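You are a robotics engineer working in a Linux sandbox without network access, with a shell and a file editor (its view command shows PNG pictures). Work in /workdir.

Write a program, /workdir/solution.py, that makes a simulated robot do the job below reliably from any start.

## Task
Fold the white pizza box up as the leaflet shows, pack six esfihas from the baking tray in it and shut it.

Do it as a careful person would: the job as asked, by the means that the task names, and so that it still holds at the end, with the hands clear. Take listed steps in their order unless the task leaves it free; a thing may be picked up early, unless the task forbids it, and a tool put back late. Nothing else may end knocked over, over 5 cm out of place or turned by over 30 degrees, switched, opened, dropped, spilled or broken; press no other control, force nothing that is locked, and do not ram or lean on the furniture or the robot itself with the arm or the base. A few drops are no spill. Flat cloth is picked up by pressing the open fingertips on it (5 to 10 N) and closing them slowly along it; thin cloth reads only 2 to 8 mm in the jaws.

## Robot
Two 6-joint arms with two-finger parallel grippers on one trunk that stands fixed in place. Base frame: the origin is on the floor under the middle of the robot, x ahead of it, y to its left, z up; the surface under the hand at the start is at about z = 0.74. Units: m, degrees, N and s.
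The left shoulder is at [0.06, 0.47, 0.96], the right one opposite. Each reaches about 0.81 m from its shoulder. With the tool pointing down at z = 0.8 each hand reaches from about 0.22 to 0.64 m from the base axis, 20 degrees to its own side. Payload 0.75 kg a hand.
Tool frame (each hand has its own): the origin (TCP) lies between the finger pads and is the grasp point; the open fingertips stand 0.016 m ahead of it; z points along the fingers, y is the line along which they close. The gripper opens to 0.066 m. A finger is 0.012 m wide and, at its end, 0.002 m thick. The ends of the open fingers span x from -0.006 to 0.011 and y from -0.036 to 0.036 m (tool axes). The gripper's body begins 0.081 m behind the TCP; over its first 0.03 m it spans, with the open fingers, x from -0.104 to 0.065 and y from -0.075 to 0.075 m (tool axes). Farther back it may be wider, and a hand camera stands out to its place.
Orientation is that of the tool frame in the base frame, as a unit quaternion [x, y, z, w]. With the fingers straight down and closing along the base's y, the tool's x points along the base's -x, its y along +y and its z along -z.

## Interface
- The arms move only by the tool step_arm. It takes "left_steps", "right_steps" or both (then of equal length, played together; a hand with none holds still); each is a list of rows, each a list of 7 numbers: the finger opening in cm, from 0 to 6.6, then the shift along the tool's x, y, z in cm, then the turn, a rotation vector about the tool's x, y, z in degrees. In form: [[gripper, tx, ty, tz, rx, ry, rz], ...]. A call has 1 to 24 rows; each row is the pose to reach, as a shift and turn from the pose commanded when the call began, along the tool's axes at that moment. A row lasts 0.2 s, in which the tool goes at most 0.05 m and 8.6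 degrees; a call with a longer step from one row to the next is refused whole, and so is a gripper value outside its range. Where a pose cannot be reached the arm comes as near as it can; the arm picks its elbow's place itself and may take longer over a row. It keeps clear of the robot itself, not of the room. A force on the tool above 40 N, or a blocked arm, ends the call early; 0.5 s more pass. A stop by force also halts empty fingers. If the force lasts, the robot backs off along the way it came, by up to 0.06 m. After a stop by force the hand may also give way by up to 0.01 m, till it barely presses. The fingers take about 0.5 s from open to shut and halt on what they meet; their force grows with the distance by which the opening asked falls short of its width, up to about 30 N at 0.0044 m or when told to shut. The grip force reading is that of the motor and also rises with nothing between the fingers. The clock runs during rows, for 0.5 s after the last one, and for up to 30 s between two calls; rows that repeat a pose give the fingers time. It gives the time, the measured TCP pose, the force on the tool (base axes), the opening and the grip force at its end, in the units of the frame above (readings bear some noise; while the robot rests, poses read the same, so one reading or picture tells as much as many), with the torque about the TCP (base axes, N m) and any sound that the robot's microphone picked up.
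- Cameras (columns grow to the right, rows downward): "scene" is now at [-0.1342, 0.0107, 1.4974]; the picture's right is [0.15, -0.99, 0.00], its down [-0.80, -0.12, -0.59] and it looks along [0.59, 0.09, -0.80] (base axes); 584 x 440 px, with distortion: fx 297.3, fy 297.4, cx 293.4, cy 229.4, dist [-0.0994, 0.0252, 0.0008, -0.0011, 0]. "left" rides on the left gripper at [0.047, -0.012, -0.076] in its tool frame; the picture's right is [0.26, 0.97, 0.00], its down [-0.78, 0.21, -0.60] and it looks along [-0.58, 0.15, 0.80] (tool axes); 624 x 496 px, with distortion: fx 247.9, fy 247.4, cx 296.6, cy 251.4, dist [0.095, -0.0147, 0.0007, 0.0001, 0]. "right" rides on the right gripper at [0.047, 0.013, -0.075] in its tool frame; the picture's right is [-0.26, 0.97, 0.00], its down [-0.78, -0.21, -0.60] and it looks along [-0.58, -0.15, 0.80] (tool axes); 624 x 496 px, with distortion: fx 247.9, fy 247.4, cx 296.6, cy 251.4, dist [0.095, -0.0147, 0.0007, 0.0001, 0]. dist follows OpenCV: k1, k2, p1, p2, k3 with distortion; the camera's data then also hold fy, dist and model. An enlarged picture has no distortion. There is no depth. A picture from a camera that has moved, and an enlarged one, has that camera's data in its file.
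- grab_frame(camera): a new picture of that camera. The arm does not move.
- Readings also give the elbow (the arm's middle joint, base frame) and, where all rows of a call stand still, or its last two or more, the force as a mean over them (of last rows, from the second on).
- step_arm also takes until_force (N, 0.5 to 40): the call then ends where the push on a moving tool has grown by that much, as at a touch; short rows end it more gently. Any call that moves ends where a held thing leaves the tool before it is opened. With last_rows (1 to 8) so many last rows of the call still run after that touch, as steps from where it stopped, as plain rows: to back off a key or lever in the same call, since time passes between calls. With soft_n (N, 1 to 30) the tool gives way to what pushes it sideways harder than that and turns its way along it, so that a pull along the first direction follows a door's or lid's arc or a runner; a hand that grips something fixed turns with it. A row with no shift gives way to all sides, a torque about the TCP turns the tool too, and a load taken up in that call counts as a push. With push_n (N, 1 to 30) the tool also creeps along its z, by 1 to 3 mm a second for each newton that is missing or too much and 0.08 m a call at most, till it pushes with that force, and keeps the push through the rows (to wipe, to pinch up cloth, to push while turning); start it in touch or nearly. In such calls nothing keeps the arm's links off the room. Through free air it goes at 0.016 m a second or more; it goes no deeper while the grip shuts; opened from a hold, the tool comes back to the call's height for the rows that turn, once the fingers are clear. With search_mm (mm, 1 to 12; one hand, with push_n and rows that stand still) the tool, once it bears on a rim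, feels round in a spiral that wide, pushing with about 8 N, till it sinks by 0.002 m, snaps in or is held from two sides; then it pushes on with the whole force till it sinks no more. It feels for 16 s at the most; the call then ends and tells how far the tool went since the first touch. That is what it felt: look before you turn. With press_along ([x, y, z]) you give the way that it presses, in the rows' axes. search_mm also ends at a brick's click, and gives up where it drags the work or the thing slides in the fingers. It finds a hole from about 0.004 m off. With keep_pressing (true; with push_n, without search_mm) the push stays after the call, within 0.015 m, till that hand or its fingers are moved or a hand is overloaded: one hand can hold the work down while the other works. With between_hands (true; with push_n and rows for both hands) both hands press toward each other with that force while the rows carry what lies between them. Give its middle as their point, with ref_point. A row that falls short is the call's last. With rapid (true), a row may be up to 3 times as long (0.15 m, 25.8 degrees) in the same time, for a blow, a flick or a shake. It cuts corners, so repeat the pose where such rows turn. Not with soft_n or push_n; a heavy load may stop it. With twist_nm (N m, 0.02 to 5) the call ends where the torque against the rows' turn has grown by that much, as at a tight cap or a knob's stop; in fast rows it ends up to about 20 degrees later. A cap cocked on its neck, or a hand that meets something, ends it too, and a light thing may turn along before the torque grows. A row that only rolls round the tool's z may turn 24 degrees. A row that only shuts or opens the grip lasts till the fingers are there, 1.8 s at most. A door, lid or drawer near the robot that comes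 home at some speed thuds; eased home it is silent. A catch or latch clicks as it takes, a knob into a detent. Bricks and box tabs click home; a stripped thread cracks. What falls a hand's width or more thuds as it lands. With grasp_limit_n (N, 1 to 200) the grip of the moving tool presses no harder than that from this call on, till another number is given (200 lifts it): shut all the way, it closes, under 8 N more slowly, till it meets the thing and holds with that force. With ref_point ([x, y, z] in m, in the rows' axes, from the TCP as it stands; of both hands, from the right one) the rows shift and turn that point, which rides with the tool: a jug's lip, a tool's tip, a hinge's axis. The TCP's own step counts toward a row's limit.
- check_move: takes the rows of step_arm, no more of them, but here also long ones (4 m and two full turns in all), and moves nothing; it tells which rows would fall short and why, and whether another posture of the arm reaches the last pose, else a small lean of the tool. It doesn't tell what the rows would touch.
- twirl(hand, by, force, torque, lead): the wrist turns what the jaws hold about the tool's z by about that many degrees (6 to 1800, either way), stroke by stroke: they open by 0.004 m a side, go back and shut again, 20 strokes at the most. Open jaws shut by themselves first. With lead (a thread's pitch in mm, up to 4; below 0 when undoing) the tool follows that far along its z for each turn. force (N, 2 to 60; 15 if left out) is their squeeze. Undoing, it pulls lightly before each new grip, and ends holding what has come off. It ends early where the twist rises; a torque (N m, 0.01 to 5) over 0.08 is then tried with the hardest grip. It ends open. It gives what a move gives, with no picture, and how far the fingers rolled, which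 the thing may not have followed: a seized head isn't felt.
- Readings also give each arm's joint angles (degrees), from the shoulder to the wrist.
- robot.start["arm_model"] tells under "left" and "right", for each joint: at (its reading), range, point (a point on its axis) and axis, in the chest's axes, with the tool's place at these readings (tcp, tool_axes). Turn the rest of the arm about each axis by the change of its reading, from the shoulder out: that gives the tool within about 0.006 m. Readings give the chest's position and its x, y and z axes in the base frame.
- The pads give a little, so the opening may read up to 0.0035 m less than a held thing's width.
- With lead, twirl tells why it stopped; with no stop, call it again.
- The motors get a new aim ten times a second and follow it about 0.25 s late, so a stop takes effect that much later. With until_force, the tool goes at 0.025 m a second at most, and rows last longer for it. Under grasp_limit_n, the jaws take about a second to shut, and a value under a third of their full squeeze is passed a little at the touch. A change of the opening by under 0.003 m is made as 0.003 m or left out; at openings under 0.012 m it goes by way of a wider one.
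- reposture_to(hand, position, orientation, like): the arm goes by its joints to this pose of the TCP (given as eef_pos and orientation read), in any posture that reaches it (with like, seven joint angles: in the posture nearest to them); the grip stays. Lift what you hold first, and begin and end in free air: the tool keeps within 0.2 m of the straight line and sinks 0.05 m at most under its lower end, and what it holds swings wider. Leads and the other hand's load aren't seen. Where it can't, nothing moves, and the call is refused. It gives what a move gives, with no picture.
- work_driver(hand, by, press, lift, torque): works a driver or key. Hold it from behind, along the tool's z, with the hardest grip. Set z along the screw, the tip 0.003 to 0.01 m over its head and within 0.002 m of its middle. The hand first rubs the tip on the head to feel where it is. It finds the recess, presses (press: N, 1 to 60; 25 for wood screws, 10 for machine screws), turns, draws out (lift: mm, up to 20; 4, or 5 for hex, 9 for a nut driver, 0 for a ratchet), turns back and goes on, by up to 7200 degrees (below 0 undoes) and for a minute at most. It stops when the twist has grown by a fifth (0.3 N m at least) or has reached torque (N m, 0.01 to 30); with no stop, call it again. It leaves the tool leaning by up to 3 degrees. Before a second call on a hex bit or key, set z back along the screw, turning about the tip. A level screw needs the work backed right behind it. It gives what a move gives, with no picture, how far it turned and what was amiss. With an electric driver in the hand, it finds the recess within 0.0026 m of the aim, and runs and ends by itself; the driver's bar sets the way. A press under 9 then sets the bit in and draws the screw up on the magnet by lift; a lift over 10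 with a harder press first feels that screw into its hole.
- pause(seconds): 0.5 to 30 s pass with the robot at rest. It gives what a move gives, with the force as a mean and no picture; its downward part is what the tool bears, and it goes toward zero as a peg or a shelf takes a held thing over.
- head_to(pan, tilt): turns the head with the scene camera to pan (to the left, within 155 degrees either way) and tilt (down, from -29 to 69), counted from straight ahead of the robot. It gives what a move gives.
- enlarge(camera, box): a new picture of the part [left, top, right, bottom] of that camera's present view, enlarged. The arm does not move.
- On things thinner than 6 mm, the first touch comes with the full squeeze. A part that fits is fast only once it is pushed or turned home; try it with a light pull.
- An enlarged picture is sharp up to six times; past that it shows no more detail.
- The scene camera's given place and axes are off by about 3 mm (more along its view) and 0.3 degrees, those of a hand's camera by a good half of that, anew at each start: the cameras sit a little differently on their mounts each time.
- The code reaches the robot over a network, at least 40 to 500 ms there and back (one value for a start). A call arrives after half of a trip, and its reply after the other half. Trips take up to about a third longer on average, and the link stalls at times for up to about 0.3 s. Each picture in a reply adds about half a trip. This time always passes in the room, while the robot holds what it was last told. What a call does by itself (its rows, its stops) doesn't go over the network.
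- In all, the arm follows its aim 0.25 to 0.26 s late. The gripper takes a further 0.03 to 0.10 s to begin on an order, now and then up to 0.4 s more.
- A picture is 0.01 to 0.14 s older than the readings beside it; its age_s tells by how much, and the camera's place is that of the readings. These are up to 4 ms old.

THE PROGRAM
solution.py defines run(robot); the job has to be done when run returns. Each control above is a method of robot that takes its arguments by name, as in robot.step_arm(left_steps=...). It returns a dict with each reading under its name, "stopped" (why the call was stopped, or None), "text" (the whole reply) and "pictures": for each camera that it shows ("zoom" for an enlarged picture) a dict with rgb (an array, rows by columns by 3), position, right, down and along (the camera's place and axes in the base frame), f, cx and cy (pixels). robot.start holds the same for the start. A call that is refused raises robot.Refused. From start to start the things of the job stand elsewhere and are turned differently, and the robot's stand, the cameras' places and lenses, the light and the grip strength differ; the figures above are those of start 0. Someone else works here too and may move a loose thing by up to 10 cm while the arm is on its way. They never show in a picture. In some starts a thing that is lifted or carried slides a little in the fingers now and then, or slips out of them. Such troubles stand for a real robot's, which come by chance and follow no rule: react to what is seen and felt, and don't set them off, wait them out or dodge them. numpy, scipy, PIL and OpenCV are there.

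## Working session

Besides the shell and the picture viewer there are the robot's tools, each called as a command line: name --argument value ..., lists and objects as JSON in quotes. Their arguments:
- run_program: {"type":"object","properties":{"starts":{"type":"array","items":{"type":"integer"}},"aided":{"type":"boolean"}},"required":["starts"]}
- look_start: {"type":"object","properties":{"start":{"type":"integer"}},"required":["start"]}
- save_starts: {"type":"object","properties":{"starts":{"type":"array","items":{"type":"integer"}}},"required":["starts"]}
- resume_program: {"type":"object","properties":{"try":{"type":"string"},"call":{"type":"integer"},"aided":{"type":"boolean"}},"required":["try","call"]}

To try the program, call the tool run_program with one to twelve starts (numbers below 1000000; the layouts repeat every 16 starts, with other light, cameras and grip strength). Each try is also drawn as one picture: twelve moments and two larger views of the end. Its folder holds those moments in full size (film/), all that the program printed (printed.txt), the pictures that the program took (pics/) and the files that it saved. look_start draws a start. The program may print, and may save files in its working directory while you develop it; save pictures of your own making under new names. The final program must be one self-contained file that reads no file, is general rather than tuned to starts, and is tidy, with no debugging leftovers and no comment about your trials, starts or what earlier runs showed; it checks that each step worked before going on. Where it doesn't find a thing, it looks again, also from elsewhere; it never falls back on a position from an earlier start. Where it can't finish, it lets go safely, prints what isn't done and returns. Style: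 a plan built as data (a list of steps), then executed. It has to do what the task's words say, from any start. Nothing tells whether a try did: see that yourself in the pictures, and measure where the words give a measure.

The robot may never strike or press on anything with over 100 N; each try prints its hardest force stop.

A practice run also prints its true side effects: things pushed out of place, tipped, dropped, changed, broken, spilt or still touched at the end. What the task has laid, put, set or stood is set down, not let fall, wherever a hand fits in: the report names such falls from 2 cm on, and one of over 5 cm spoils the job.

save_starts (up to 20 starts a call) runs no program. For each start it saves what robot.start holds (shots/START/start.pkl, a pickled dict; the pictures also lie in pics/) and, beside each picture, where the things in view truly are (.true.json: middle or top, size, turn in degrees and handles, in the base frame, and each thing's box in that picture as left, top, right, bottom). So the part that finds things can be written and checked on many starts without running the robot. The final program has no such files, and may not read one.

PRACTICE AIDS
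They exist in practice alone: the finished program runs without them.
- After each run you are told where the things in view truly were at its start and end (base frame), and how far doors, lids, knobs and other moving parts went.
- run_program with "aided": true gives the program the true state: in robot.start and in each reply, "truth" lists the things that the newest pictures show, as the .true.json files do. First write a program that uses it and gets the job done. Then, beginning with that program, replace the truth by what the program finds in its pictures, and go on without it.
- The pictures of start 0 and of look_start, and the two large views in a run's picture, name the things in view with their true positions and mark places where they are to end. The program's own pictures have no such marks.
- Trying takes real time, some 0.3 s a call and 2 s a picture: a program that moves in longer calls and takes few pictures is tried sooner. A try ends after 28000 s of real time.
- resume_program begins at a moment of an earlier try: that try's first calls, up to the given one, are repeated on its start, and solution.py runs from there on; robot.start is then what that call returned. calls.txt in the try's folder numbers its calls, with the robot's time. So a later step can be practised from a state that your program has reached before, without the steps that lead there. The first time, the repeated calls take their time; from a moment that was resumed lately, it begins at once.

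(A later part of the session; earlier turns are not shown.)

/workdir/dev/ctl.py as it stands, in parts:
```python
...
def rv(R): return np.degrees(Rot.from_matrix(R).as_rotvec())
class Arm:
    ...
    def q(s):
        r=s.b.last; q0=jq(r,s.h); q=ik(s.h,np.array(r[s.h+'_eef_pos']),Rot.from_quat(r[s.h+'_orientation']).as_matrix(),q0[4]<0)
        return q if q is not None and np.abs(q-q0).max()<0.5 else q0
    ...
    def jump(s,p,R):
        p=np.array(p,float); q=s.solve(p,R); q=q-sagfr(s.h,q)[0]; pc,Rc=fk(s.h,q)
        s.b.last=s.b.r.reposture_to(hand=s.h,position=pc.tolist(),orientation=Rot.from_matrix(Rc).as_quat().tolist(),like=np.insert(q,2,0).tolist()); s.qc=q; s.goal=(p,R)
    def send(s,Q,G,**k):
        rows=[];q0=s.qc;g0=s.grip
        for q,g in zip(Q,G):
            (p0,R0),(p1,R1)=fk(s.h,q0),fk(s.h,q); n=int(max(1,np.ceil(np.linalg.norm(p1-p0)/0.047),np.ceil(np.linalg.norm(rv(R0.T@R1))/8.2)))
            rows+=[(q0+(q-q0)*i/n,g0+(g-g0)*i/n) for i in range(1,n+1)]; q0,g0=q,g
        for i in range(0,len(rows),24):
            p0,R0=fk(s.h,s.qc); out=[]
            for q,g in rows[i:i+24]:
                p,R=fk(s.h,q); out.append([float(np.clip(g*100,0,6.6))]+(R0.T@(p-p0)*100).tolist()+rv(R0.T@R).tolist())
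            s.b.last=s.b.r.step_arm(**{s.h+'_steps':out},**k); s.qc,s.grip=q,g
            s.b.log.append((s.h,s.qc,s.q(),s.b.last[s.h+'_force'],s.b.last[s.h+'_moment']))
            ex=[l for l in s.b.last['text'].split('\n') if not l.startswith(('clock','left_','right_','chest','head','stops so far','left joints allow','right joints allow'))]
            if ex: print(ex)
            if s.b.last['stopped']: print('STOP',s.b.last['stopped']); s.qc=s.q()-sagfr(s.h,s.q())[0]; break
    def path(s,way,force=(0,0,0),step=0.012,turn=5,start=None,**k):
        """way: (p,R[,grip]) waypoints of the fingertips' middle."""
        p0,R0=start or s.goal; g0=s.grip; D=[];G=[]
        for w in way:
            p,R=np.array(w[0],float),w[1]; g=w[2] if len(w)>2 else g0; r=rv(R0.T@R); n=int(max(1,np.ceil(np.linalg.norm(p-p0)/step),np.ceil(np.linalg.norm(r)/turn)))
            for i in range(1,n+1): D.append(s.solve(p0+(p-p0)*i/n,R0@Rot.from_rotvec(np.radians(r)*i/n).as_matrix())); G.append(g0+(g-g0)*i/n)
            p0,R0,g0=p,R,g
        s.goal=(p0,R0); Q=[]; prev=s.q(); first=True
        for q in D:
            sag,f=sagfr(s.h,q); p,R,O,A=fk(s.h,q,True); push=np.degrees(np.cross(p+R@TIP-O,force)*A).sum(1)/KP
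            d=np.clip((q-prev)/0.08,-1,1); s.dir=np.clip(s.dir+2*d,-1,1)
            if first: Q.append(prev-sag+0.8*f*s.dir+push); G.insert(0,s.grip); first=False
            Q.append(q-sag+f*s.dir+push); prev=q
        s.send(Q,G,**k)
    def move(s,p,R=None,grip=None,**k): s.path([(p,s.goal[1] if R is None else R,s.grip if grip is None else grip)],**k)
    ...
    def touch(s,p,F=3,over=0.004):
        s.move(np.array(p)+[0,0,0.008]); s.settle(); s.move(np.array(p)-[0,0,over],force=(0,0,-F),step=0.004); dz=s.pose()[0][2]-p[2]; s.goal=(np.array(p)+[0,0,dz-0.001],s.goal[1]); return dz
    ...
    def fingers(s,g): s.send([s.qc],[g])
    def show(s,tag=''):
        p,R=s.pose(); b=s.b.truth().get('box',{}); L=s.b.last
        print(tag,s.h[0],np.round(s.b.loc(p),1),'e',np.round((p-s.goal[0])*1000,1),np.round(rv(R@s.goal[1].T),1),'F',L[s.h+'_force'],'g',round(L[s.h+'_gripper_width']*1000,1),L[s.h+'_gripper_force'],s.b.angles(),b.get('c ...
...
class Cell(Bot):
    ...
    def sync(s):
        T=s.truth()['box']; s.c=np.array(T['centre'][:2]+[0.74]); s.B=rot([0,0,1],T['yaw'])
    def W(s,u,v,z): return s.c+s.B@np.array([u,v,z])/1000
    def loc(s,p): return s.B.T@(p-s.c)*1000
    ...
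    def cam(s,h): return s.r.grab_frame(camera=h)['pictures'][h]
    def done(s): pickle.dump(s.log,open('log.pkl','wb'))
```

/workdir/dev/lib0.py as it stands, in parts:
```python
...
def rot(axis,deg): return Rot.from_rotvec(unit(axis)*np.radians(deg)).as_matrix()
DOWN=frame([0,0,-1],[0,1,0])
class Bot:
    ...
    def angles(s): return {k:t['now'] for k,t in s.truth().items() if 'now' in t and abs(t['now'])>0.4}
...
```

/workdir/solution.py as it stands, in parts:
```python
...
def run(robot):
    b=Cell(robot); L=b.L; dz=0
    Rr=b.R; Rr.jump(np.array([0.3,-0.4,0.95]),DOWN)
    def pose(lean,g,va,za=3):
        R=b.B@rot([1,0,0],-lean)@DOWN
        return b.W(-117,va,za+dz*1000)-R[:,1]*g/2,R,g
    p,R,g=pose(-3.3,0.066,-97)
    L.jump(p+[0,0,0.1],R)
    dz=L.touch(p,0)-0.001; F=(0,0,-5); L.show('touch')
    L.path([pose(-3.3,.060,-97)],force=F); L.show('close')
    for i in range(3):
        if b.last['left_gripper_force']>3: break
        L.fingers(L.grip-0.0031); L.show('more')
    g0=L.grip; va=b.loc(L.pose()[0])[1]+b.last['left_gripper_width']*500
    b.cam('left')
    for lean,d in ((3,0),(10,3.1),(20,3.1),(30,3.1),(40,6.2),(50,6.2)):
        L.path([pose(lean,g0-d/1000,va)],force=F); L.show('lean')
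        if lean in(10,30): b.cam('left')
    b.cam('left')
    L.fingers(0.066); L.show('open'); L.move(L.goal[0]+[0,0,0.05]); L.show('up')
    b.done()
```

View /workdir/runs/014_start6/film.png

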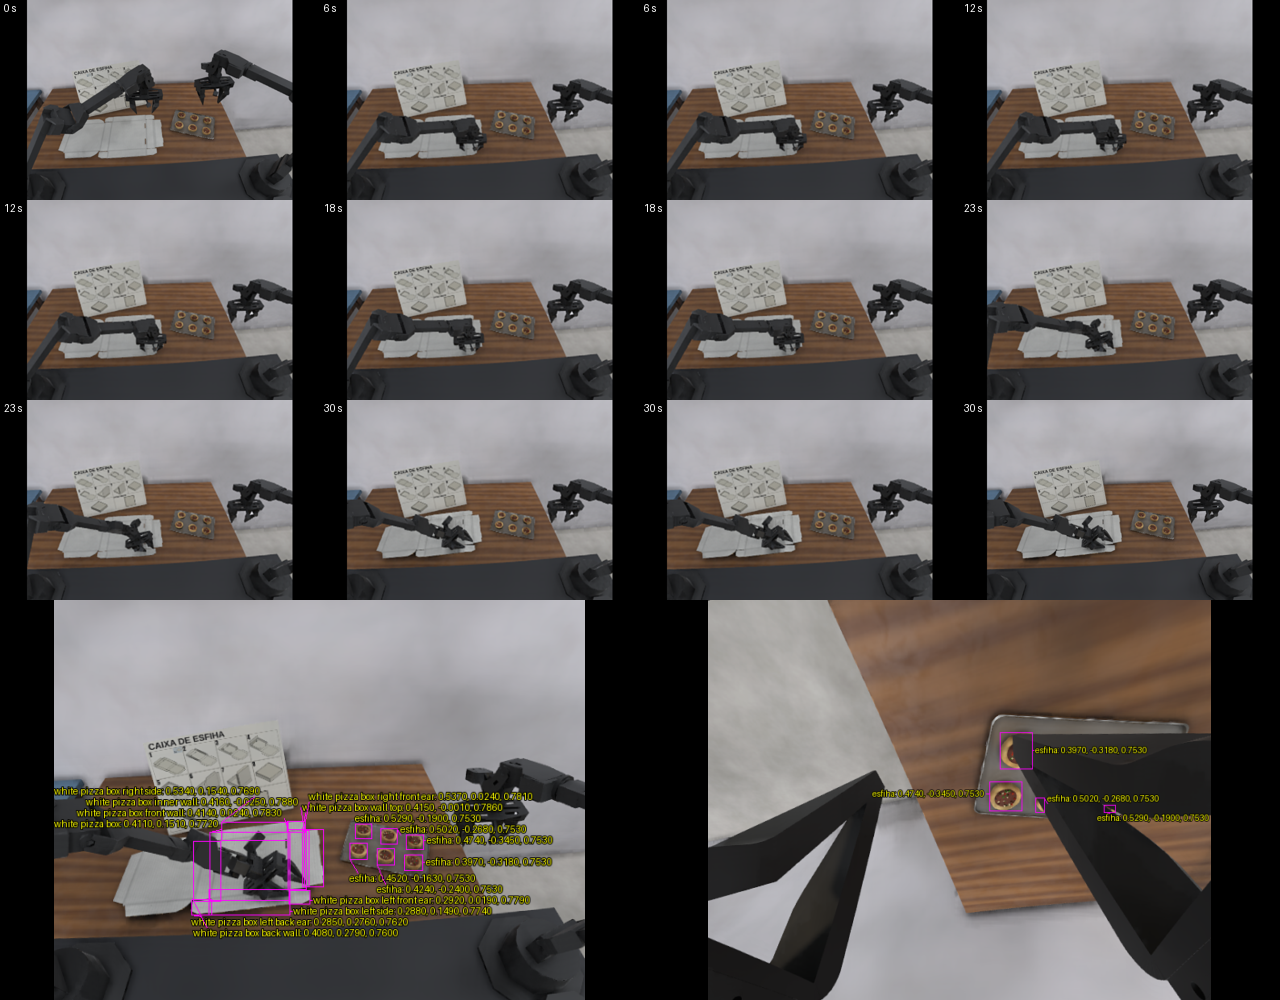

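View /workdir/start0/pics/000_scene.png

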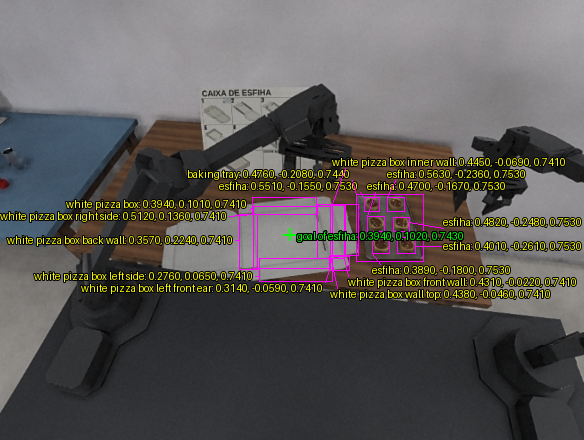

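```bash
cd /workdir; cat dev/last.sh; bash dev/last.sh; python -c "
from PIL import Image
im=Image.open('runs/014_start6/film/11_30s.png'); print(im.size); im.crop((150,170,420,360)).resize((1080,760),Image.LANCZOS).save('/tmp/b.png')"
```

```text
#!/bin/bash
# usage: last.sh [n pics]  -> montage of last run's pictures in /tmp/a.png
d=$(ls -d /workdir/runs/* | tail -1)
python3 - $d "$@" <<'P'
import sys,glob
from PIL import Image,ImageDraw
d=sys.argv[1]; f=[x for x in sorted(glob.glob(d+'/pics/*.png')) if '/000_' not in x and 'scene' not in x]
a=sys.argv[2:]
if a and ':' in a[0]: f=eval('f[%s]'%a[0])
elif a: f=[x for x in f if any(x.split('/')[-1].startswith(k.zfill(3)+'_') for k in a)]
n=len(f); c=1 if n==1 else 2 if n in(2,4) else 3 if n<=9 else 4; w=520 if c==3 else 600 if c<3 else 420; h=int(w*0.78)
W=Image.new('RGB',(w*c,h*((n+c-1)//c)))
for i,x in enumerate(f):
    im=Image.open(x).convert('RGB').resize((w,h),Image.LANCZOS).point(lambda v:255*(v/255)**0.8); ImageDraw.Draw(im).text((4,4),x.split('/')[-1][:-4],fill=(255,255,0)); W.paste(im,((i%c)*w,(i//c)*h))
W.save('/tmp/a.png')
P
(640, 400)
```

View /tmp/a.png

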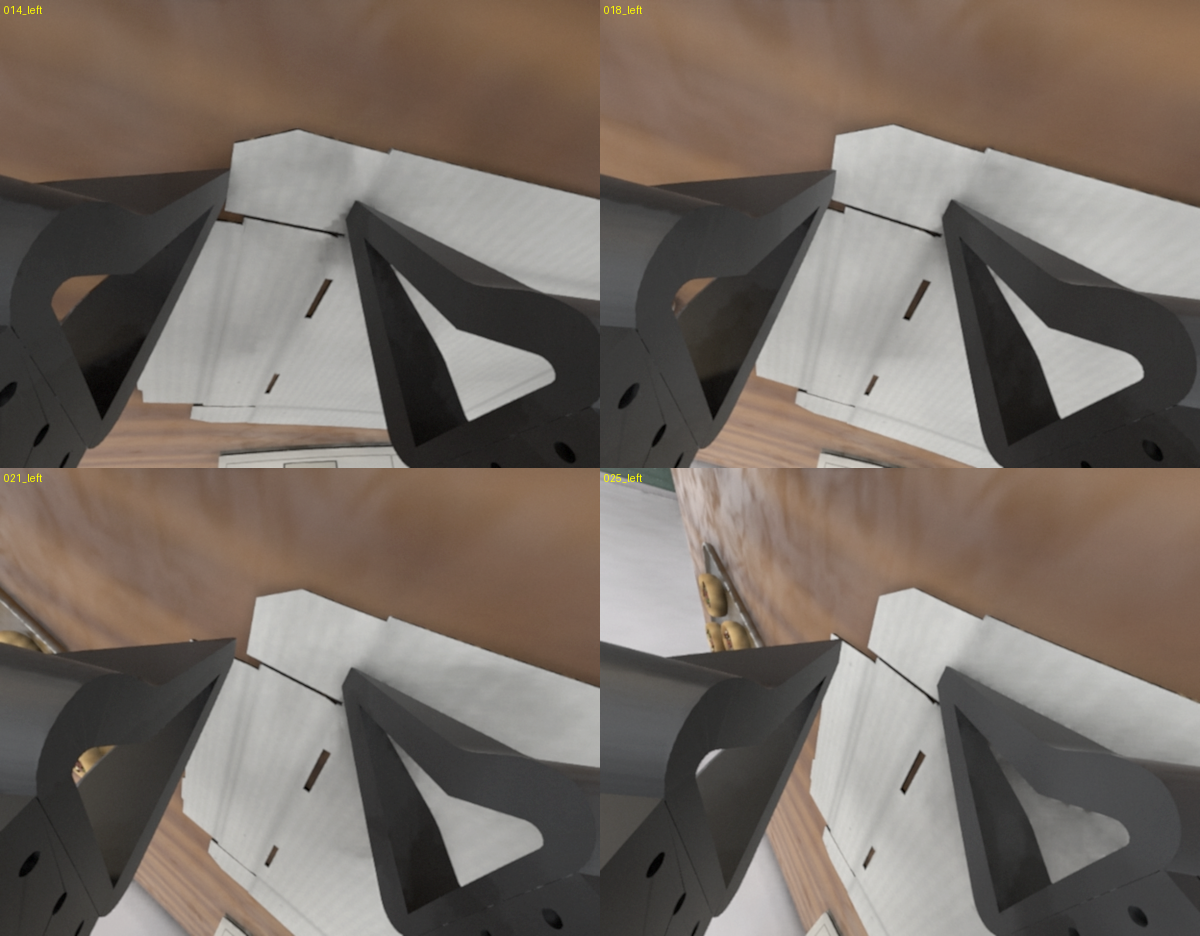

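View /tmp/b.png

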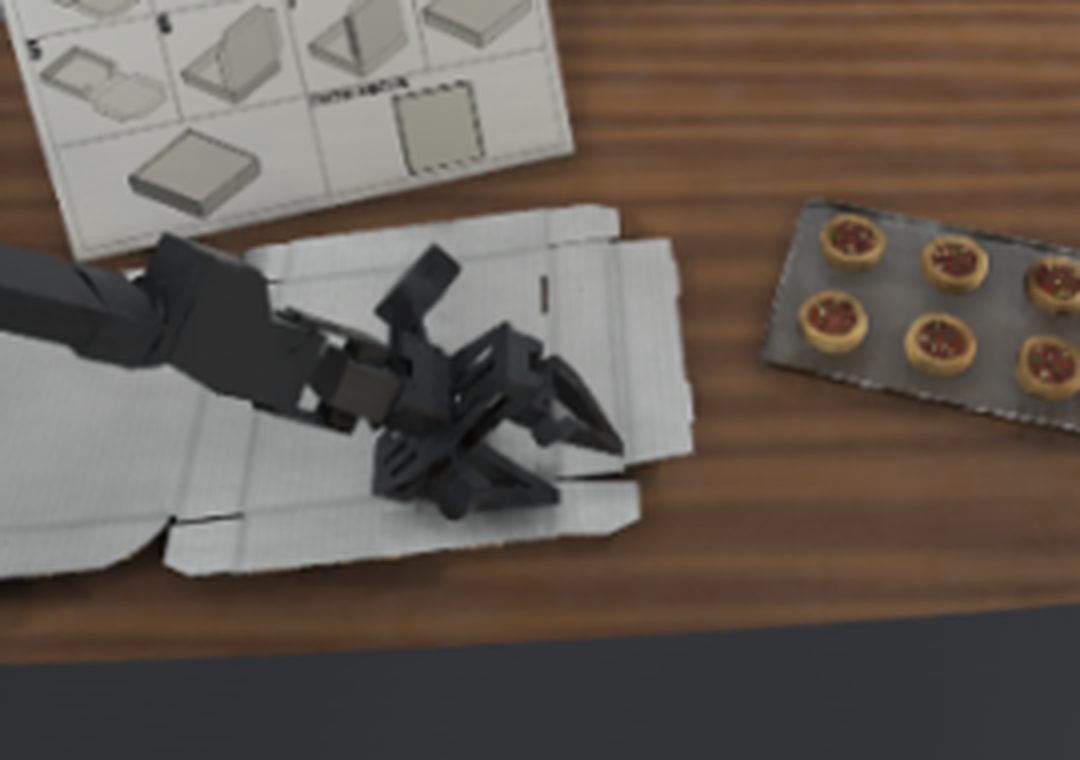

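```bash
cd /workdir; cat dev/e3.py; for r in 007 008 009 010 011; do echo == $r; cut -c1-190 runs/${r}_start6/printed.txt | tail -22; done
```

```text
def run(robot):
    b=Cell(robot); L=b.L; dz=0
    def pose(lean,g,ua=85,za=3):
        R=b.B@rot([0,1,0],-lean)@rot([0,0,1],-90)@DOWN
        return b.W(ua,20,za+dz*1000)+R[:,1]*g/2,R,g
    p,R,g=pose(-2.6,0.066)
    L.jump(p+[0,0,0.1],R)
    for f,l0,extra,multi in ((14,-2.6,2,0),(20,-2.6,3,0),(20,-3.6,3,1),(28,-2.6,5,0)):
        b.sync(); dz=0; p,R,g=pose(l0,0.066,83)
        L.move(p+[0,0,0.03],R,0.066); dz=L.touch(p,2)-0.001; F=(0,0,-f)
        L.path([pose(l0,.066,83),pose(l0,.056,83)],force=F); L.show('close')
        for i in range(3):
            if b.last['left_gripper_force']>f*0.4: break
            L.fingers(L.grip-0.0031); L.show('more')
        g0=L.grip-extra/1000
        way=[pose(lean,g0-d/1000,83+(0.056-g0)*500+d*0.6) for lean,d in ((3,1),(10,3),(20,6),(30,9))]
        if multi:
            for w in way: L.path([w],force=F,turn=2); L.show('lean')
        else: L.path(way,force=F); L.show('lean')
        if b.angles().get('right side',0)>15: break
        L.move(L.goal[0]+[0,0,0.03]); L.fingers(0.066)
    b.cam('left')
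    b.done()
== 007
touch l [119.1  19.9  -0.3] e [ 1.1 -0.   1. ] [-0.1 -0.  -0. ] F [-8.1, 6.4, 3.0] g 65.7 0.1 {} [0.413, 0.142, 0.741] 1.0 
press2 l [119.   19.9  -0.2] e [ 1.  -0.   1.1] [-0.1 -0.  -0. ] F [11.7, -6.6, -0.1] g 66.0 0.1 {} [0.413, 0.142, 0.741] 1.0 
press4 l [118.8  20.3  -0.2] e [0.8 0.3 1.1] [ 0.  -0.2  0.1] F [10.8, -6.5, 0.0] g 65.7 0.1 {} [0.412, 0.142, 0.741] 1.0 
press6 l [118.7  20.2  -0.5] e [0.7 0.2 0.8] [0.1 0.  0.1] F [-7.7, 5.6, 11.1] g 65.7 0.0 {} [0.412, 0.142, 0.742] 1.0 
press8 l [118.7  20.2  -0.4] e [0.7 0.2 0.9] [0.1 0.  0.1] F [4.3, -2.4, 4.2] g 65.7 0.2 {} [0.412, 0.142, 0.742] 1.0 
close l [116.9  20.6   0.1] e [1.9 0.6 1.3] [-0.1 -0.4  0.1] F [10.6, -5.6, 4.1] g 59.4 0.1 {} [0.413, 0.142, 0.741] 1.0 
close l [115.4  20.7   0.3] e [2.4 0.7 1.4] [-0.4 -0.6  0.2] F [11.2, -4.3, 3.6] g 56.4 0.0 {} [0.413, 0.142, 0.741] 1.0 
close l [114.   21.1  -0.2] e [2.5 1.1 0.8] [-0.2 -0.3  0.4] F [-0.9, 1.5, 11.8] g 56.1 5.6 {} [0.411, 0.143, 0.741] 1.0 
lean3 l [114.5  21.2   2.7] e [-1.5  1.2  1.2] [0.2 0.6 0.2] F [7.5, -4.4, 5.9] g 52.1 4.9 {'right side': 5.6} [0.41, 0.143, 0.741] 1.0 
lean10 l [112.4  21.2   5.7] e [-1.8  1.2  1.5] [0.3 0.5 0.2] F [6.6, -3.7, 5.5] g 47.9 0.2 {'right side': 0.6} [0.409, 0.143, 0.741] 1.0 
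lean20 l [109.2  21.2   9.3] e [-2.5  1.1  1.6] [0.  0.5 0.4] F [4.6, -4.1, 4.3] g 44.6 0.1 {'right side': 0.6} [0.409, 0.143, 0.741] 1.0 
lean30 l [105.5  20.5  11.9] e [-3.3  0.5  1.5] [0.5 0.5 0.4] F [1.4, -2.2, 7.6] g 40.9 0.1 {'right side': 0.6} [0.41, 0.143, 0.741] 1.0 
lean40 l [103.   19.5  13.4] e [-2.6 -0.5  1.1] [-0.1  0.1 -0.1] F [0.6, -1.7, 7.0] g 37.0 0.0 {'right side': 0.6} [0.411, 0.143, 0.741] 1.0 
open l [108.4  18.6  23. ] e [ 2.9 -1.4 10.6] [-0.6 -0.8 -0. ] F [-0.3, 1.1, 5.5] g 64.7 0.0 {'right side': 0.6} [0.407, 0.143, 0.741] 0.0 
up l [105.2  20.   92.1] e [-0.3  0.  -0.3] [0.3 0.2 0.1] F [-0.6, -0.1, -5.0] g 66.0 0.1 {'right side': 0.6} [0.406, 0.143, 0.742] 0.0 
== 008
close l [114.1  21.2   0.1] e [3.1 1.2 1.1] [-0.2 -0.6  0.3] F [10.9, -4.7, 8.8] g 58.1 5.2 {'right side': 0.9} [0.412, 0.143, 0.741] 1.0 
more l [111.2  23.1  -0.1] e [0.2 3.1 0.9] [0.2 0.1 0.3] F [-4.3, 4.0, 8.1] g 53.8 2.1 {} [0.407, 0.144, 0.741] 1.0 
more l [111.2  23.   -0.1] e [0.2 3.  0.9] [0.1 0.  0.3] F [7.6, -3.2, 10.2] g 53.5 8.5 {} [0.407, 0.144, 0.741] 1.0 
lean l [103.5  21.8  11. ] e [-5.8  1.7  1.1] [0.7 0.4 0.4] F [-1.4, -0.9, 14.2] g 37.6 0.0 {} [0.406, 0.145, 0.741] 1.0 
close l [112.7  21.    0.1] e [1.7 1.  0.8] [-0.3 -0.3  0.4] F [10.1, -5.8, 13.4] g 58.1 4.2 {'right side': 0.6} [0.404, 0.145, 0.741] 1.0 
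more l [111.7  21.2  -0.1] e [0.7 1.3 0.6] [-0.2 -0.1  0.4] F [7.3, -3.0, 14.1] g 57.4 9.7 {} [0.403, 0.146, 0.741] 1.0 
lean l [103.1  21.2  11.6] e [-6.1  1.1  0.8] [0.4 0.7 0.6] F [-0.5, -1.5, 20.5] g 40.6 0.0 {} [0.398, 0.147, 0.741] 1.0 
close l [115.7  21.   -0.5] e [4.8 1.1 0.1] [-0.2 -0.6  0.1] F [10.4, -5.6, 12.9] g 55.4 0.1 {} [0.396, 0.146, 0.741] 2.0 
more l [115.3  21.   -0.4] e [4.4 1.1 0.1] [-0.2 -0.6  0.1] F [8.0, -3.7, 13.9] g 54.1 3.6 {} [0.396, 0.146, 0.741] 2.0 
more l [115.1  20.9  -0.2] e [4.2 1.  0.3] [-0.1 -0.5  0.3] F [8.2, -4.4, 13.5] g 53.5 7.8 {} [0.396, 0.146, 0.741] 2.0 
more l [115.   21.3  -0.1] e [4.1 1.4 0.4] [-0.1 -0.5  0.3] F [8.1, -4.1, 12.6] g 48.5 4.2 {} [0.394, 0.147, 0.741] 2.0 
lean l [113.   22.4   2.6] e [1.9 2.4 0.3] [-0.2  0.1  0.3] F [9.7, -4.2, 13.4] g 47.2 10.9 {'right side': 7.1} [0.392, 0.148, 0.741] 2.0 
lean l [110.9  23.2   5.5] e [-0.2  3.2  0.8] [-0.1  0.4  0.5] F [9.9, -5.4, 13.3] g 45.9 9.5 {'right side': 13.6} [0.39, 0.148, 0.741] 2.0 
lean l [106.2  23.1   8.1] e [-4.3  3.1  0.5] [0.7 0.9 0.6] F [2.7, -2.6, 16.7] g 38.6 0.1 {} [0.389, 0.148, 0.741] 2.0 
lean l [102.7  22.9  10.1] e [-6.9  2.7  0.2] [0.9 0.8 0.6] F [-4.7, 1.9, 21.4] g 34.0 0.1 {} [0.39, 0.148, 0.741] 2.0 
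close l [114.3  20.7   0.1] e [3.3 0.8 1. ] [-0.5 -0.7  0.5] F [14.2, -6.7, 21.2] g 60.1 8.4 {'right side': 1.0} [0.391, 0.148, 0.741] 2.0 
more l [113.8  20.9   0.1] e [2.8 1.  1. ] [-0.4 -0.6  0.5] F [7.5, -3.2, 20.1] g 59.7 20.0 {'right side': 0.9} [0.39, 0.148, 0.741] 2.0 
lean l [101.8  21.   11.1] e [-7.5  0.7  1. ] [0.6 0.7 0.9] F [-4.8, -0.6, 32.8] g 39.6 0.0 {} [0.389, 0.149, 0.741] 3.0 
== 009
hold r [  6.4 -86.7   5.3] e [-3.5 -1.7  0.7] [-0.6  0.9  0.6] F [5.9, 8.1, 9.5] g 30.4 0.3 {} [0.411, 0.141, 0.742] 1.0 
Traceback (most recent call last):
  File "solution.py", line 152, in run
    L.move(p+[0,0,0.03],R,g); dz=L.touch(p,1)-0.001; L.show('down %d %d'%(tilt,f))
    ~~~~~~^^^^^^^^^^^^^^^^^^
  File "solution.py", line 113, in move
    def move(s,p,R=None,grip=None,**k): s.path([(p,s.goal[1] if R is None else R,s.grip if grip is None else grip)],**k)
                                        ~~~~~~^^^^^^^^^^^^^^^^^^^^^^^^^^^^^^^^^^^^^^^^^^^^^^^^^^^^^^^^^^^^^^^^^^^^^^^^^^
  File "solution.py", line 104, in path
    for i in range(1,n+1): D.append(s.solve(p0+(p-p0)*i/n,R0@Rot.from_rotvec(np.radians(r)*i/n).as_matrix())); G.append(g0+(g-g0)*i/n)
                                    ~~~~~~~^^^^^^^^^^^^^^^^^^^^^^^^^^^^^^^^^^^^^^^^^^^^^^^^^^^^^^^^^^^^^^^^^
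  File "solution.py", line 80, in solve
    if (q<LIM[:,0]+2).any() or (q>LIM[:,1]-2).any() or q[2]<18: raise ValueError('limit %s %s'%(p,q))
                                                                ^^^^^^^^^^^^^^^^^^^^^^^^^^^^^^^^^^^^^
ValueError: limit [0.28276144 0.08883894 0.78517694] [ 67.86649735  27.25367893 106.70008628 -24.61921286  40.85685664 174.66496358]
== 010
hold r [ 36.9 -73.2   5.3] e [-3.  -3.2  0.6] [-0.9  0.7  0.5] F [5.9, 7.3, 9.3] g 30.0 0.0 {} [0.41, 0.141, 0.741] 1.0 
down 20 4 l [-126.5  -63.6   36.4] e [ 2.  -3.5  1. ] [-0.3 -0.3  0.4] F [-1.7, 6.0, 2.1] g 51.2 0.0 {} [0.41, 0.14, 0.741] 1.0 
in l [-116.7  -64.9   66.2] e [ 1.9 -4.9 30.9] [-0.9 -0.3  0.3] F [-3.6, 4.2, 1.0] g 51.2 0.1 {} [0.41, 0.14, 0.741] 1.0 
push l [-101.   -57.6   69.3] e [17.5  2.7 33.9] [-1.1 -0.8  2.2] F [0.9, -1.3, 2.9] g 51.2 0.1 {} [0.41, 0.14, 0.741] 1.0 
up6 l [-100.   -61.2   80.2] e [18.3 -0.9 39.5] [-1.5 -1.2  2. ] F [1.4, -2.8, -2.1] g 51.2 0.1 {} [0.41, 0.14, 0.741] 1.0 
up12 l [-94.9 -62.4  86.6] e [22.7 -2.  41.7] [-1.9 -1.3  2.2] F [0.4, -0.4, 0.0] g 51.2 0.0 {} [0.41, 0.14, 0.741] 1.0 
down 20 9 l [-126.2  -64.7   39. ] e [ 2.4 -4.6  1. ] [-0.7 -0.4  0.2] F [-0.7, 5.3, 2.1] g 51.2 0.1 {} [0.41, 0.139, 0.741] 1.0 
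in l [-116.6  -65.8   72.4] e [ 2.  -5.7 34.4] [-0.9 -0.4  0. ] F [-3.0, 5.9, 1.1] g 51.2 0.1 {} [0.41, 0.139, 0.741] 1.0 
push l [-80.4 -48.7  77.5] e [37.9 11.9 39.5] [-1.  -1.2  4. ] F [-0.3, -1.1, 2.1] g 51.2 0.0 {} [0.41, 0.139, 0.741] 1.0 
up6 l [-79.1 -51.4  86.3] e [39.   9.3 43. ] [-1.5 -1.6  3.8] F [0.8, -1.6, -3.5] g 51.2 0.1 {} [0.41, 0.139, 0.741] 1.0 
up12 l [-78.  -52.7  92.8] e [39.5  7.9 45.3] [-2.  -1.8  3.9] F [1.9, -3.7, -1.7] g 51.2 0.0 {} [0.41, 0.139, 0.741] 1.0 
down 5 9 l [-123.8  -66.3   34.9] e [ 3.4 -6.3  1. ] [-0.7 -0.3  0.4] F [-0.7, 2.4, 2.5] g 51.2 0.1 {} [0.41, 0.139, 0.741] 1.0 
in l [-115.5  -66.6   69.8] e [ 1.7 -6.6 35.9] [-0.9 -0.7  0. ] F [-4.1, 4.9, 0.9] g 51.2 0.1 {} [0.41, 0.139, 0.741] 1.0 
push l [-76.  -52.5  74. ] e [41.   8.2 40.1] [-2.3 -2.3  3.9] F [0.5, -0.6, 2.2] g 51.2 0.1 {} [0.41, 0.139, 0.741] 1.0 
up6 l [-75.3 -55.7  85. ] e [41.5  5.1 45.8] [-3.  -2.5  4.1] F [-0.7, -0.6, -2.4] g 51.2 0.0 {} [0.41, 0.139, 0.741] 1.0 
up12 l [-73.1 -56.   91.4] e [43.   4.7 48. ] [-3.  -2.8  4. ] F [-3.1, 4.0, -1.0] g 51.2 0.1 {} [0.41, 0.139, 0.741] 1.0 
down 20 15 l [-127.8  -57.9   40. ] e [0.6 2.1 1. ] [-0.2 -0.   0.6] F [-0.7, 5.1, 1.7] g 51.2 0.2 {} [0.41, 0.139, 0.741] 1.0 
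in l [-117.2  -54.2   68.7] e [ 1.2  5.8 29.7] [0.4 0.3 1.1] F [-2.5, 2.2, -2.0] g 51.2 0.1 {} [0.41, 0.139, 0.741] 1.0 
push l [-59.4 -25.6  78.9] e [58.5 35.4 39.9] [-0.1 -1.3  7.3] F [-1.4, 1.5, 1.9] g 51.2 0.0 {} [0.41, 0.139, 0.741] 1.0 
up6 l [-57.3 -29.   89.4] e [60.4 32.1 45.1] [-1.  -1.7  7. ] F [-0.5, 1.0, -1.3] g 51.2 0.1 {} [0.41, 0.139, 0.741] 1.0 
up12 l [-55.8 -27.1  96.6] e [61.2 33.9 48.1] [-1.2 -1.9  7.2] F [-1.7, 3.2, -2.0] g 51.2 0.1 {} [0.41, 0.139, 0.741] 1.0 
== 011
yaw-90 0.24 left hand would fall short: row 1 (row 1: the arm would meet the robot's body; short by 0.014 m and 0.0 degrees; no clear posture reaches the last pose from here; it does with th
yaw0 0.22 left hand would fall short: row 1 (row 1: the arm would meet the robot's body; short by 0.015 m and 0.0 degrees; no clear posture reaches the last pose from here; it does with the 
out20 0.28 left hand would fall short: row 1 (row 1: the arm would meet the robot's body; short by 0.012 m and 0.0 degrees; no clear posture reaches the last pose from here; it does with the
out40 0.3 left hand would fall short: row 1 (row 1: the arm would meet the robot's body; short by 0.015 m and 0.0 degrees; no clear posture reaches the last pose from here; it does with the 
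yaw-90 0.06 left hand would fall short: row 1 (row 1: the arm would meet the other arm; short by 0.006 m and 0.0 degrees; no clear posture reaches the last pose from here; it does with the t
yaw0 0.06 left hand would fall short: row 1 (row 1: the arm would meet the other arm; short by 0.003 m and 0.0 degrees; no clear posture reaches the last pose from here; it does with the too
['left hand out of reach, approached as far as the arm can: row 18 (row 18: the arm would meet the other arm; short by 0.006 m and 0.0 degrees)']
 l [  5.  -76.9  31.3] e [-0.6  5.2  1.3] [-0.  -0.   0.2] F [-6.9, 8.2, 1.1] g 66.0 0.2 {} [0.413, 0.142, 0.741] 1.0 
[-1.6, -1.6, 3.1]
right_moment: [0.0, 0.06, 0.04]
right_gripper_width: 0.066
right_gripper_force: 0.0
right_joint angles: [47.8, 42.1, 0.0, 89.1, 40.7, 17.6, -53.2]
right_elbow: [0.2251, -0.2881, 1.1429]
left joints allow a turn about the tool's z of: [210.0, -130.0]
chest position: [-0.0001, -0.0, 0.9599]
chest axes: [[1.0, 0.0, 0.0], [0.0, 1.0, 0.0], [0.0, 0.0, 1.0]]
head pan, tilt: [-3.6, 44.5]
```

```bash
cd /workdir/dev; cat > e7.py <<'E'
def run(robot):
    b=Cell(robot); L=b.L; dz=0
    b.R.jump(np.array([0.3,-0.4,0.95]),DOWN)
    def pose(lean,g,ua,za=3,gc=None):
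        R=b.B@rot([0,1,0],-lean)@rot([0,0,1],-90)@DOWN
        return b.W(ua,20,za+dz*1000)+R[:,1]*g/2,R,g if gc is None else gc
    def span(lean,a):
        l=np.radians(lean); return (a*np.cos(l)+np.sqrt(41.8**2-(a*np.sin(l))**2))/1000
    p,R,g=pose(-2.6,0.066,80)
    L.jump(p+[0,0,0.1],R)
    for f,sq,l0,leans in ((18,7,-3,(2,6,6,10,15,20,25,30,40)),(24,12,-3,(10,20,30,40))):
        b.sync(); dz=0; p,R,g=pose(l0,0.066,80.5)
        L.move(p+[0,0,0.03],R,0.066); dz=L.touch(p,2)-0.001; L.show('touch'); F=(0,0,-f)
        L.path([pose(l0,.062,81.5)],force=(0,0,-6),grasp_limit_n=sq); L.show('close')
        L.path([pose(l0,.062,81.5)],force=F); L.show('press')
        L.fingers(0); L.show('shut')
        w=b.last['left_gripper_width']; a=w*1000+1.5-41.8; ua=b.loc(L.pose()[0])[0]-w*500
        b.r.enlarge(camera='left',box=[130,110,400,320])
        for lean in leans:
            L.path([pose(lean,span(lean,a)-0.0015,ua,gc=0)],force=F,turn=3); L.show('lean %d'%lean)
            if lean in(10,): b.r.enlarge(camera='left',box=[130,110,400,320])
            if lean>5 and b.angles().get('right side',0)<2: break
        else: break
        L.fingers(0.03); L.move(L.goal[0]+[0,0,0.03],grip=0.066); L.show('up')
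    b.cam('left')
    b.done()
E
cat lib0.py kin.py ctl.py e7.py > ../solution.py
```

```text
(no output)
```

run_program --starts '[6]' --aided true

```text
start 6: the program ran to its end; ended at 53 s after 32 calls; force stops 0; side effects: none; picture: runs/015_start6/film.png
truly, at the start (base frame, m): white pizza box middle [0.413, 0.142, 0.741], turned 1.0 degrees; esfiha middle [0.474, -0.345, 0.753], turned 1.0 degrees; white pizza box inside top [0.412, 0.144, 0.743], turned 1.0 degrees; esfiha middle [0.397, -0.318, 0.753], turned 51.0 degrees; esfiha middle [0.502, -0.268, 0.753], turned -99.0 degrees; esfiha middle [0.452, -0.163, 0.753], turned -149.0 degrees; esfiha middle [0.424, -0.24, 0.753], turned -49.0 degrees; esfiha middle [0.529, -0.19, 0.753], turned 161.0 degrees; white pizza box front wall middle [0.415, 0.014, 0.741], turned to -0.0 degrees (shut 90.0, open 0.0); white pizza box left front ear middle [0.292, 0.01, 0.741], turned to 0.0 degrees (shut 90.0, open 0.0); white pizza box wall top middle [0.416, -0.011, 0.741], turned to 0.0 degrees (shut 90.0, open 0.0); white pizza box inner wall middle [0.416, -0.035, 0.741], turned to 0.0 degrees (shut 90.0, open 0.0); white pizza box left side middle [0.289, 0.14, 0.741], turned to 0.0 degrees (shut 90.0, open 0.0); white pizza box right front ear middle [0.538, 0.014, 0.741], turned to 0.0 degrees (shut 90.0, open 0.0); white pizza box right side middle [0.536, 0.145, 0.741], turned to 0.0 degrees (shut 90.0, open 0.0); baking tray middle [0.463, -0.254, 0.744], turned 161.0 degrees
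truly, at the end (base frame, m): white pizza box middle [0.416, 0.143, 0.742], turned -1.0 degrees; esfiha middle [0.474, -0.345, 0.753], turned 1.0 degrees; white pizza box inside top [0.416, 0.145, 0.743], turned -1.0 degrees; esfiha middle [0.397, -0.318, 0.753], turned 51.0 degrees; esfiha middle [0.502, -0.268, 0.753], turned -99.0 degrees; esfiha middle [0.452, -0.163, 0.753], turned -149.0 degrees; esfiha middle [0.424, -0.24, 0.753], turned -49.0 degrees; esfiha middle [0.529, -0.19, 0.753], turned 161.0 degrees; white pizza box right side middle [0.54, 0.142, 0.742], turned to 0.1 degrees (shut 90.0, open 0.0); white pizza box right back ear middle [0.541, 0.269, 0.742], turned to 0.1 degrees (shut 90.0, open 0.0); white pizza box right front ear middle [0.538, 0.012, 0.742], turned to 0.0 degrees (shut 90.0, open 0.0); white pizza box back wall middle [0.418, 0.271, 0.742], turned to 0.0 degrees (shut 90.0, open 0.0); white pizza box front wall middle [0.415, 0.015, 0.742], turned to 0.1 degrees (shut 90.0, open 0.0); leaflet middle [0.702, 0.258, 0.873], turned -76.0 degrees; white pizza box wall top middle [0.415, -0.01, 0.742], turned to -0.0 degrees (shut 90.0, open 0.0); white pizza box inner wall middle [0.414, -0.034, 0.742], turned to -0.0 degrees (shut 90.0, open 0.0)
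truly, parts that move: white pizza box front wall turns from 90 (shut) to 0 (open) degrees: -0 at the start, -0 to 0.1 on the way, 0.1 at the end; white pizza box left front ear turns from 90 (shut) to 0 (open) degrees: 0 at the start, 0 to 0 on the way, 0 at the end; white pizza box wall top turns from 90 (shut) to 0 (open) degrees: 0 at the start, 0 to 0 on the way, -0 at the end; white pizza box inner wall turns from 90 (shut) to 0 (open) degrees: 0 at the start, 0 to 0 on the way, -0 at the end; white pizza box left side turns from 90 (shut) to 0 (open) degrees: 0 at the start, 0 to 0 on the way, 0 at the end; white pizza box right front ear turns from 90 (shut) to 0 (open) degrees: 0 at the start, 0 to 0 on the way, 0 at the end; white pizza box right side turns from 90 (shut) to 0 (open) degrees: 0 at the start, 0 to 10.4 on the way, 0.1 at the end; white pizza box right back ear turns from 90 (shut) to 0 (open) degrees: 0 at the start, 0 to 0.1 on the way, 0.1 at the end
touch l [112.4  21.7   0.2] e [-1.   1.6  1. ] [0.5 0.3 0.1] F [-14.0, 9.3, 9.7] g 64.4 0.1 {} [0.413, 0.142, 0.741] 1.0 
close l [113.5  21.2  -0. ] e [1.  1.2 0.6] [ 0.1 -0.2  0.1] F [11.7, -6.4, 1.2] g 62.0 1.0 {} [0.413, 0.142, 0.741] 1.0 
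press l [113.5  21.1  -0.5] e [1.  1.1 0.1] [ 0.1 -0.2  0.1] F [1.4, 2.1, 21.9] g 61.7 0.1 {} [0.413, 0.142, 0.741] 1.0 
shut l [113.5  21.   -0.5] e [1.  1.  0.1] [ 0.1 -0.2  0.1] F [-0.7, 2.1, 22.6] g 61.1 6.5 {} [0.413, 0.142, 0.741] 1.0 
lean 2 l [112.9  20.9   2. ] e [-0.6  0.9 -0.1] [-0.3  0.4  0.1] F [9.5, -6.8, 11.1] g 60.1 5.3 {'right side': 6.2} [0.413, 0.142, 0.741] 1.0 
lean 6 l [111.7  21.3   4.3] e [-1.6  1.2  0.1] [0.1 0.4 0.3] F [9.1, -4.4, 13.2] g 59.7 6.0 {'right side': 10.4} [0.412, 0.142, 0.741] 1.0 
lean 6 l [105.9  20.8   3.1] e [-7.3  0.7 -1.1] [ 1.   1.6 -0.2] F [-9.7, 5.3, 29.0] g 46.5 3.6 {} [0.413, 0.142, 0.741] 1.0 
up l [113.2  19.3  34.7] e [ 0.  -0.7  0.5] [ 0.  -0.1 -0.1] F [-0.3, -0.1, -3.8] g 66.0 0.1 {} [0.416, 0.142, 0.741] 0.0 
touch l [111.7  21.4   0.2] e [-1.7  1.4  1. ] [ 0.4  0.2 -0. ] F [-12.3, 8.0, 10.1] g 64.7 0.0 {} [0.416, 0.142, 0.741] 0.0 
close l [113.8  21.3  -0.4] e [1.3 1.3 0.2] [ 0.2 -0.1 -0. ] F [0.6, -1.1, 10.2] g 61.1 0.0 {} [0.416, 0.142, 0.741] 0.0 
press l [113.4  21.2  -0.6] e [0.9 1.2 0.1] [-0.1 -0.3 -0. ] F [10.0, -4.1, 18.4] g 61.4 0.1 {} [0.416, 0.142, 0.741] 0.0 
shut l [113.2  21.3  -0.7] e [ 0.8  1.3 -0. ] [-0.1 -0.2 -0. ] F [5.9, -3.7, 18.0] g 61.1 12.2 {} [0.416, 0.142, 0.741] 0.0 
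lean 10 l [101.4  21.8   3.7] e [-11.2   1.8  -2.5] [1.2 1.7 0. ] F [1.6, -1.1, 21.8] g 32.3 0.1 {} [0.418, 0.143, 0.741] 0.0 
up l [112.9  19.8  36.1] e [ 0.4 -0.2 -0.1] [ 0.2 -0.1 -0.2] F [0.0, -1.9, -4.2] g 66.0 0.1 {} [0.416, 0.143, 0.742] -1.0
```

```bash
cd /workdir; bash dev/last.sh
```

```text
(no output)
```

View /tmp/a.png

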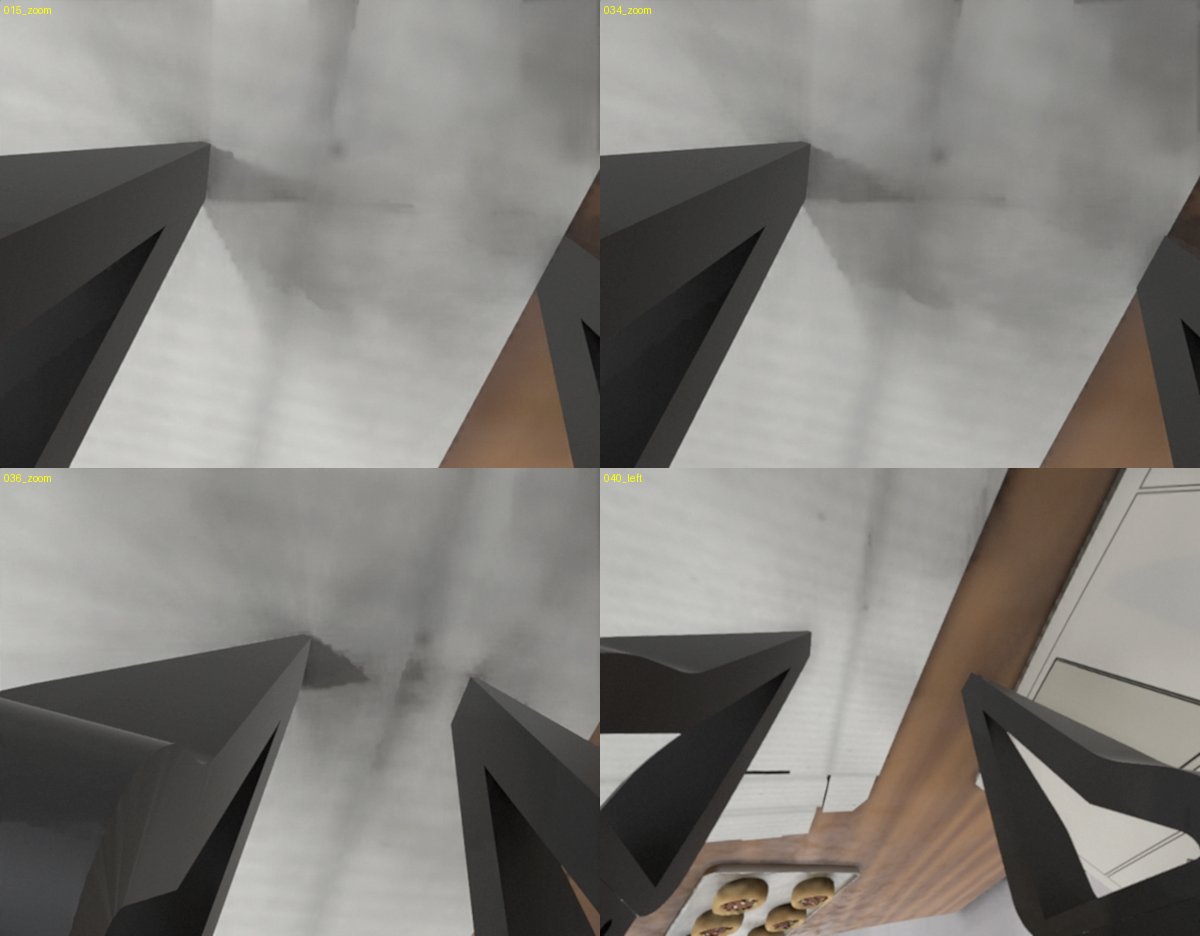

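```bash
cd /workdir/dev; python - <<'E'
s=open('ctl.py').read()
s=s.replace("n=int(max(1,np.ceil(np.linalg.norm(p1-p0)/0.047),np.ceil(np.linalg.norm(rv(R0.T@R1))/8.2)))","m=3 if k.get('rapid') else 1; n=int(max(1,np.ceil(np.linalg.norm(p1-p0)/0.047/m),np.ceil(np.linalg.norm(rv(R0.T@R1))/8.2/m)))")
s=s.replace("def path(s,way,force=(0,0,0),step=0.012,turn=5,start=None,**k):","def path(s,way,force=(0,0,0),step=0.012,turn=5,start=None,lead=True,**k):").replace("prev=s.q(); first=True","prev=s.q(); first=lead")
open('ctl.py','w').write(s)
E
cat > e7.py <<'E'
def run(robot):
    b=Cell(robot); L=b.L; dz=0
    b.R.jump(np.array([0.3,-0.4,0.95]),DOWN)
    def pose(lean,g,ua,za=3,gc=None):
        R=b.B@rot([0,1,0],-lean)@rot([0,0,1],-90)@DOWN
        return b.W(ua,20,za+dz*1000)+R[:,1]*g/2,R,g if gc is None else gc
    def span(lean,a):
        l=np.radians(lean); return (a*np.cos(l)+np.sqrt(41.8**2-(a*np.sin(l))**2))/1000
    p,R,g=pose(-2.6,0.066,80)
    L.jump(p+[0,0,0.1],R)
    for f,sq,l0,leans in ((18,8,-3,(15,35)),(24,14,-3,(15,35)),(18,8,-3,(4,11,18,25,32)),(24,14,-3,(4,11,18,25,32))):
        b.sync(); dz=0; p,R,g=pose(l0,0.066,80.5)
        L.move(p+[0,0,0.03],R,0.066); dz=L.touch(p,2)-0.001; F=(0,0,-f)
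        L.path([pose(l0,.062,81.5)],force=(0,0,-6),grasp_limit_n=sq)
        L.path([pose(l0,.062,81.5)],force=F)
        L.fingers(0.050); L.show('shut')
        w=b.last['left_gripper_width']; a=w*1000+1.5-41.8; ua=b.loc(L.pose()[0])[0]-w*500
        L.path([pose(lean,span(lean,a)-0.0015,ua,gc=0.050) for lean in leans],force=F,turn=25,step=0.1,rapid=True,lead=False); L.show('lean')
        b.cam('left')
        L.move(L.goal[0]+[0,0,0.03],grip=0.066); L.show('up')
        if b.angles().get('right side',0)>5: break
    b.cam('left')
    b.done()
E
cat lib0.py kin.py ctl.py e7.py > ../solution.py
```

```text
(no output)
```

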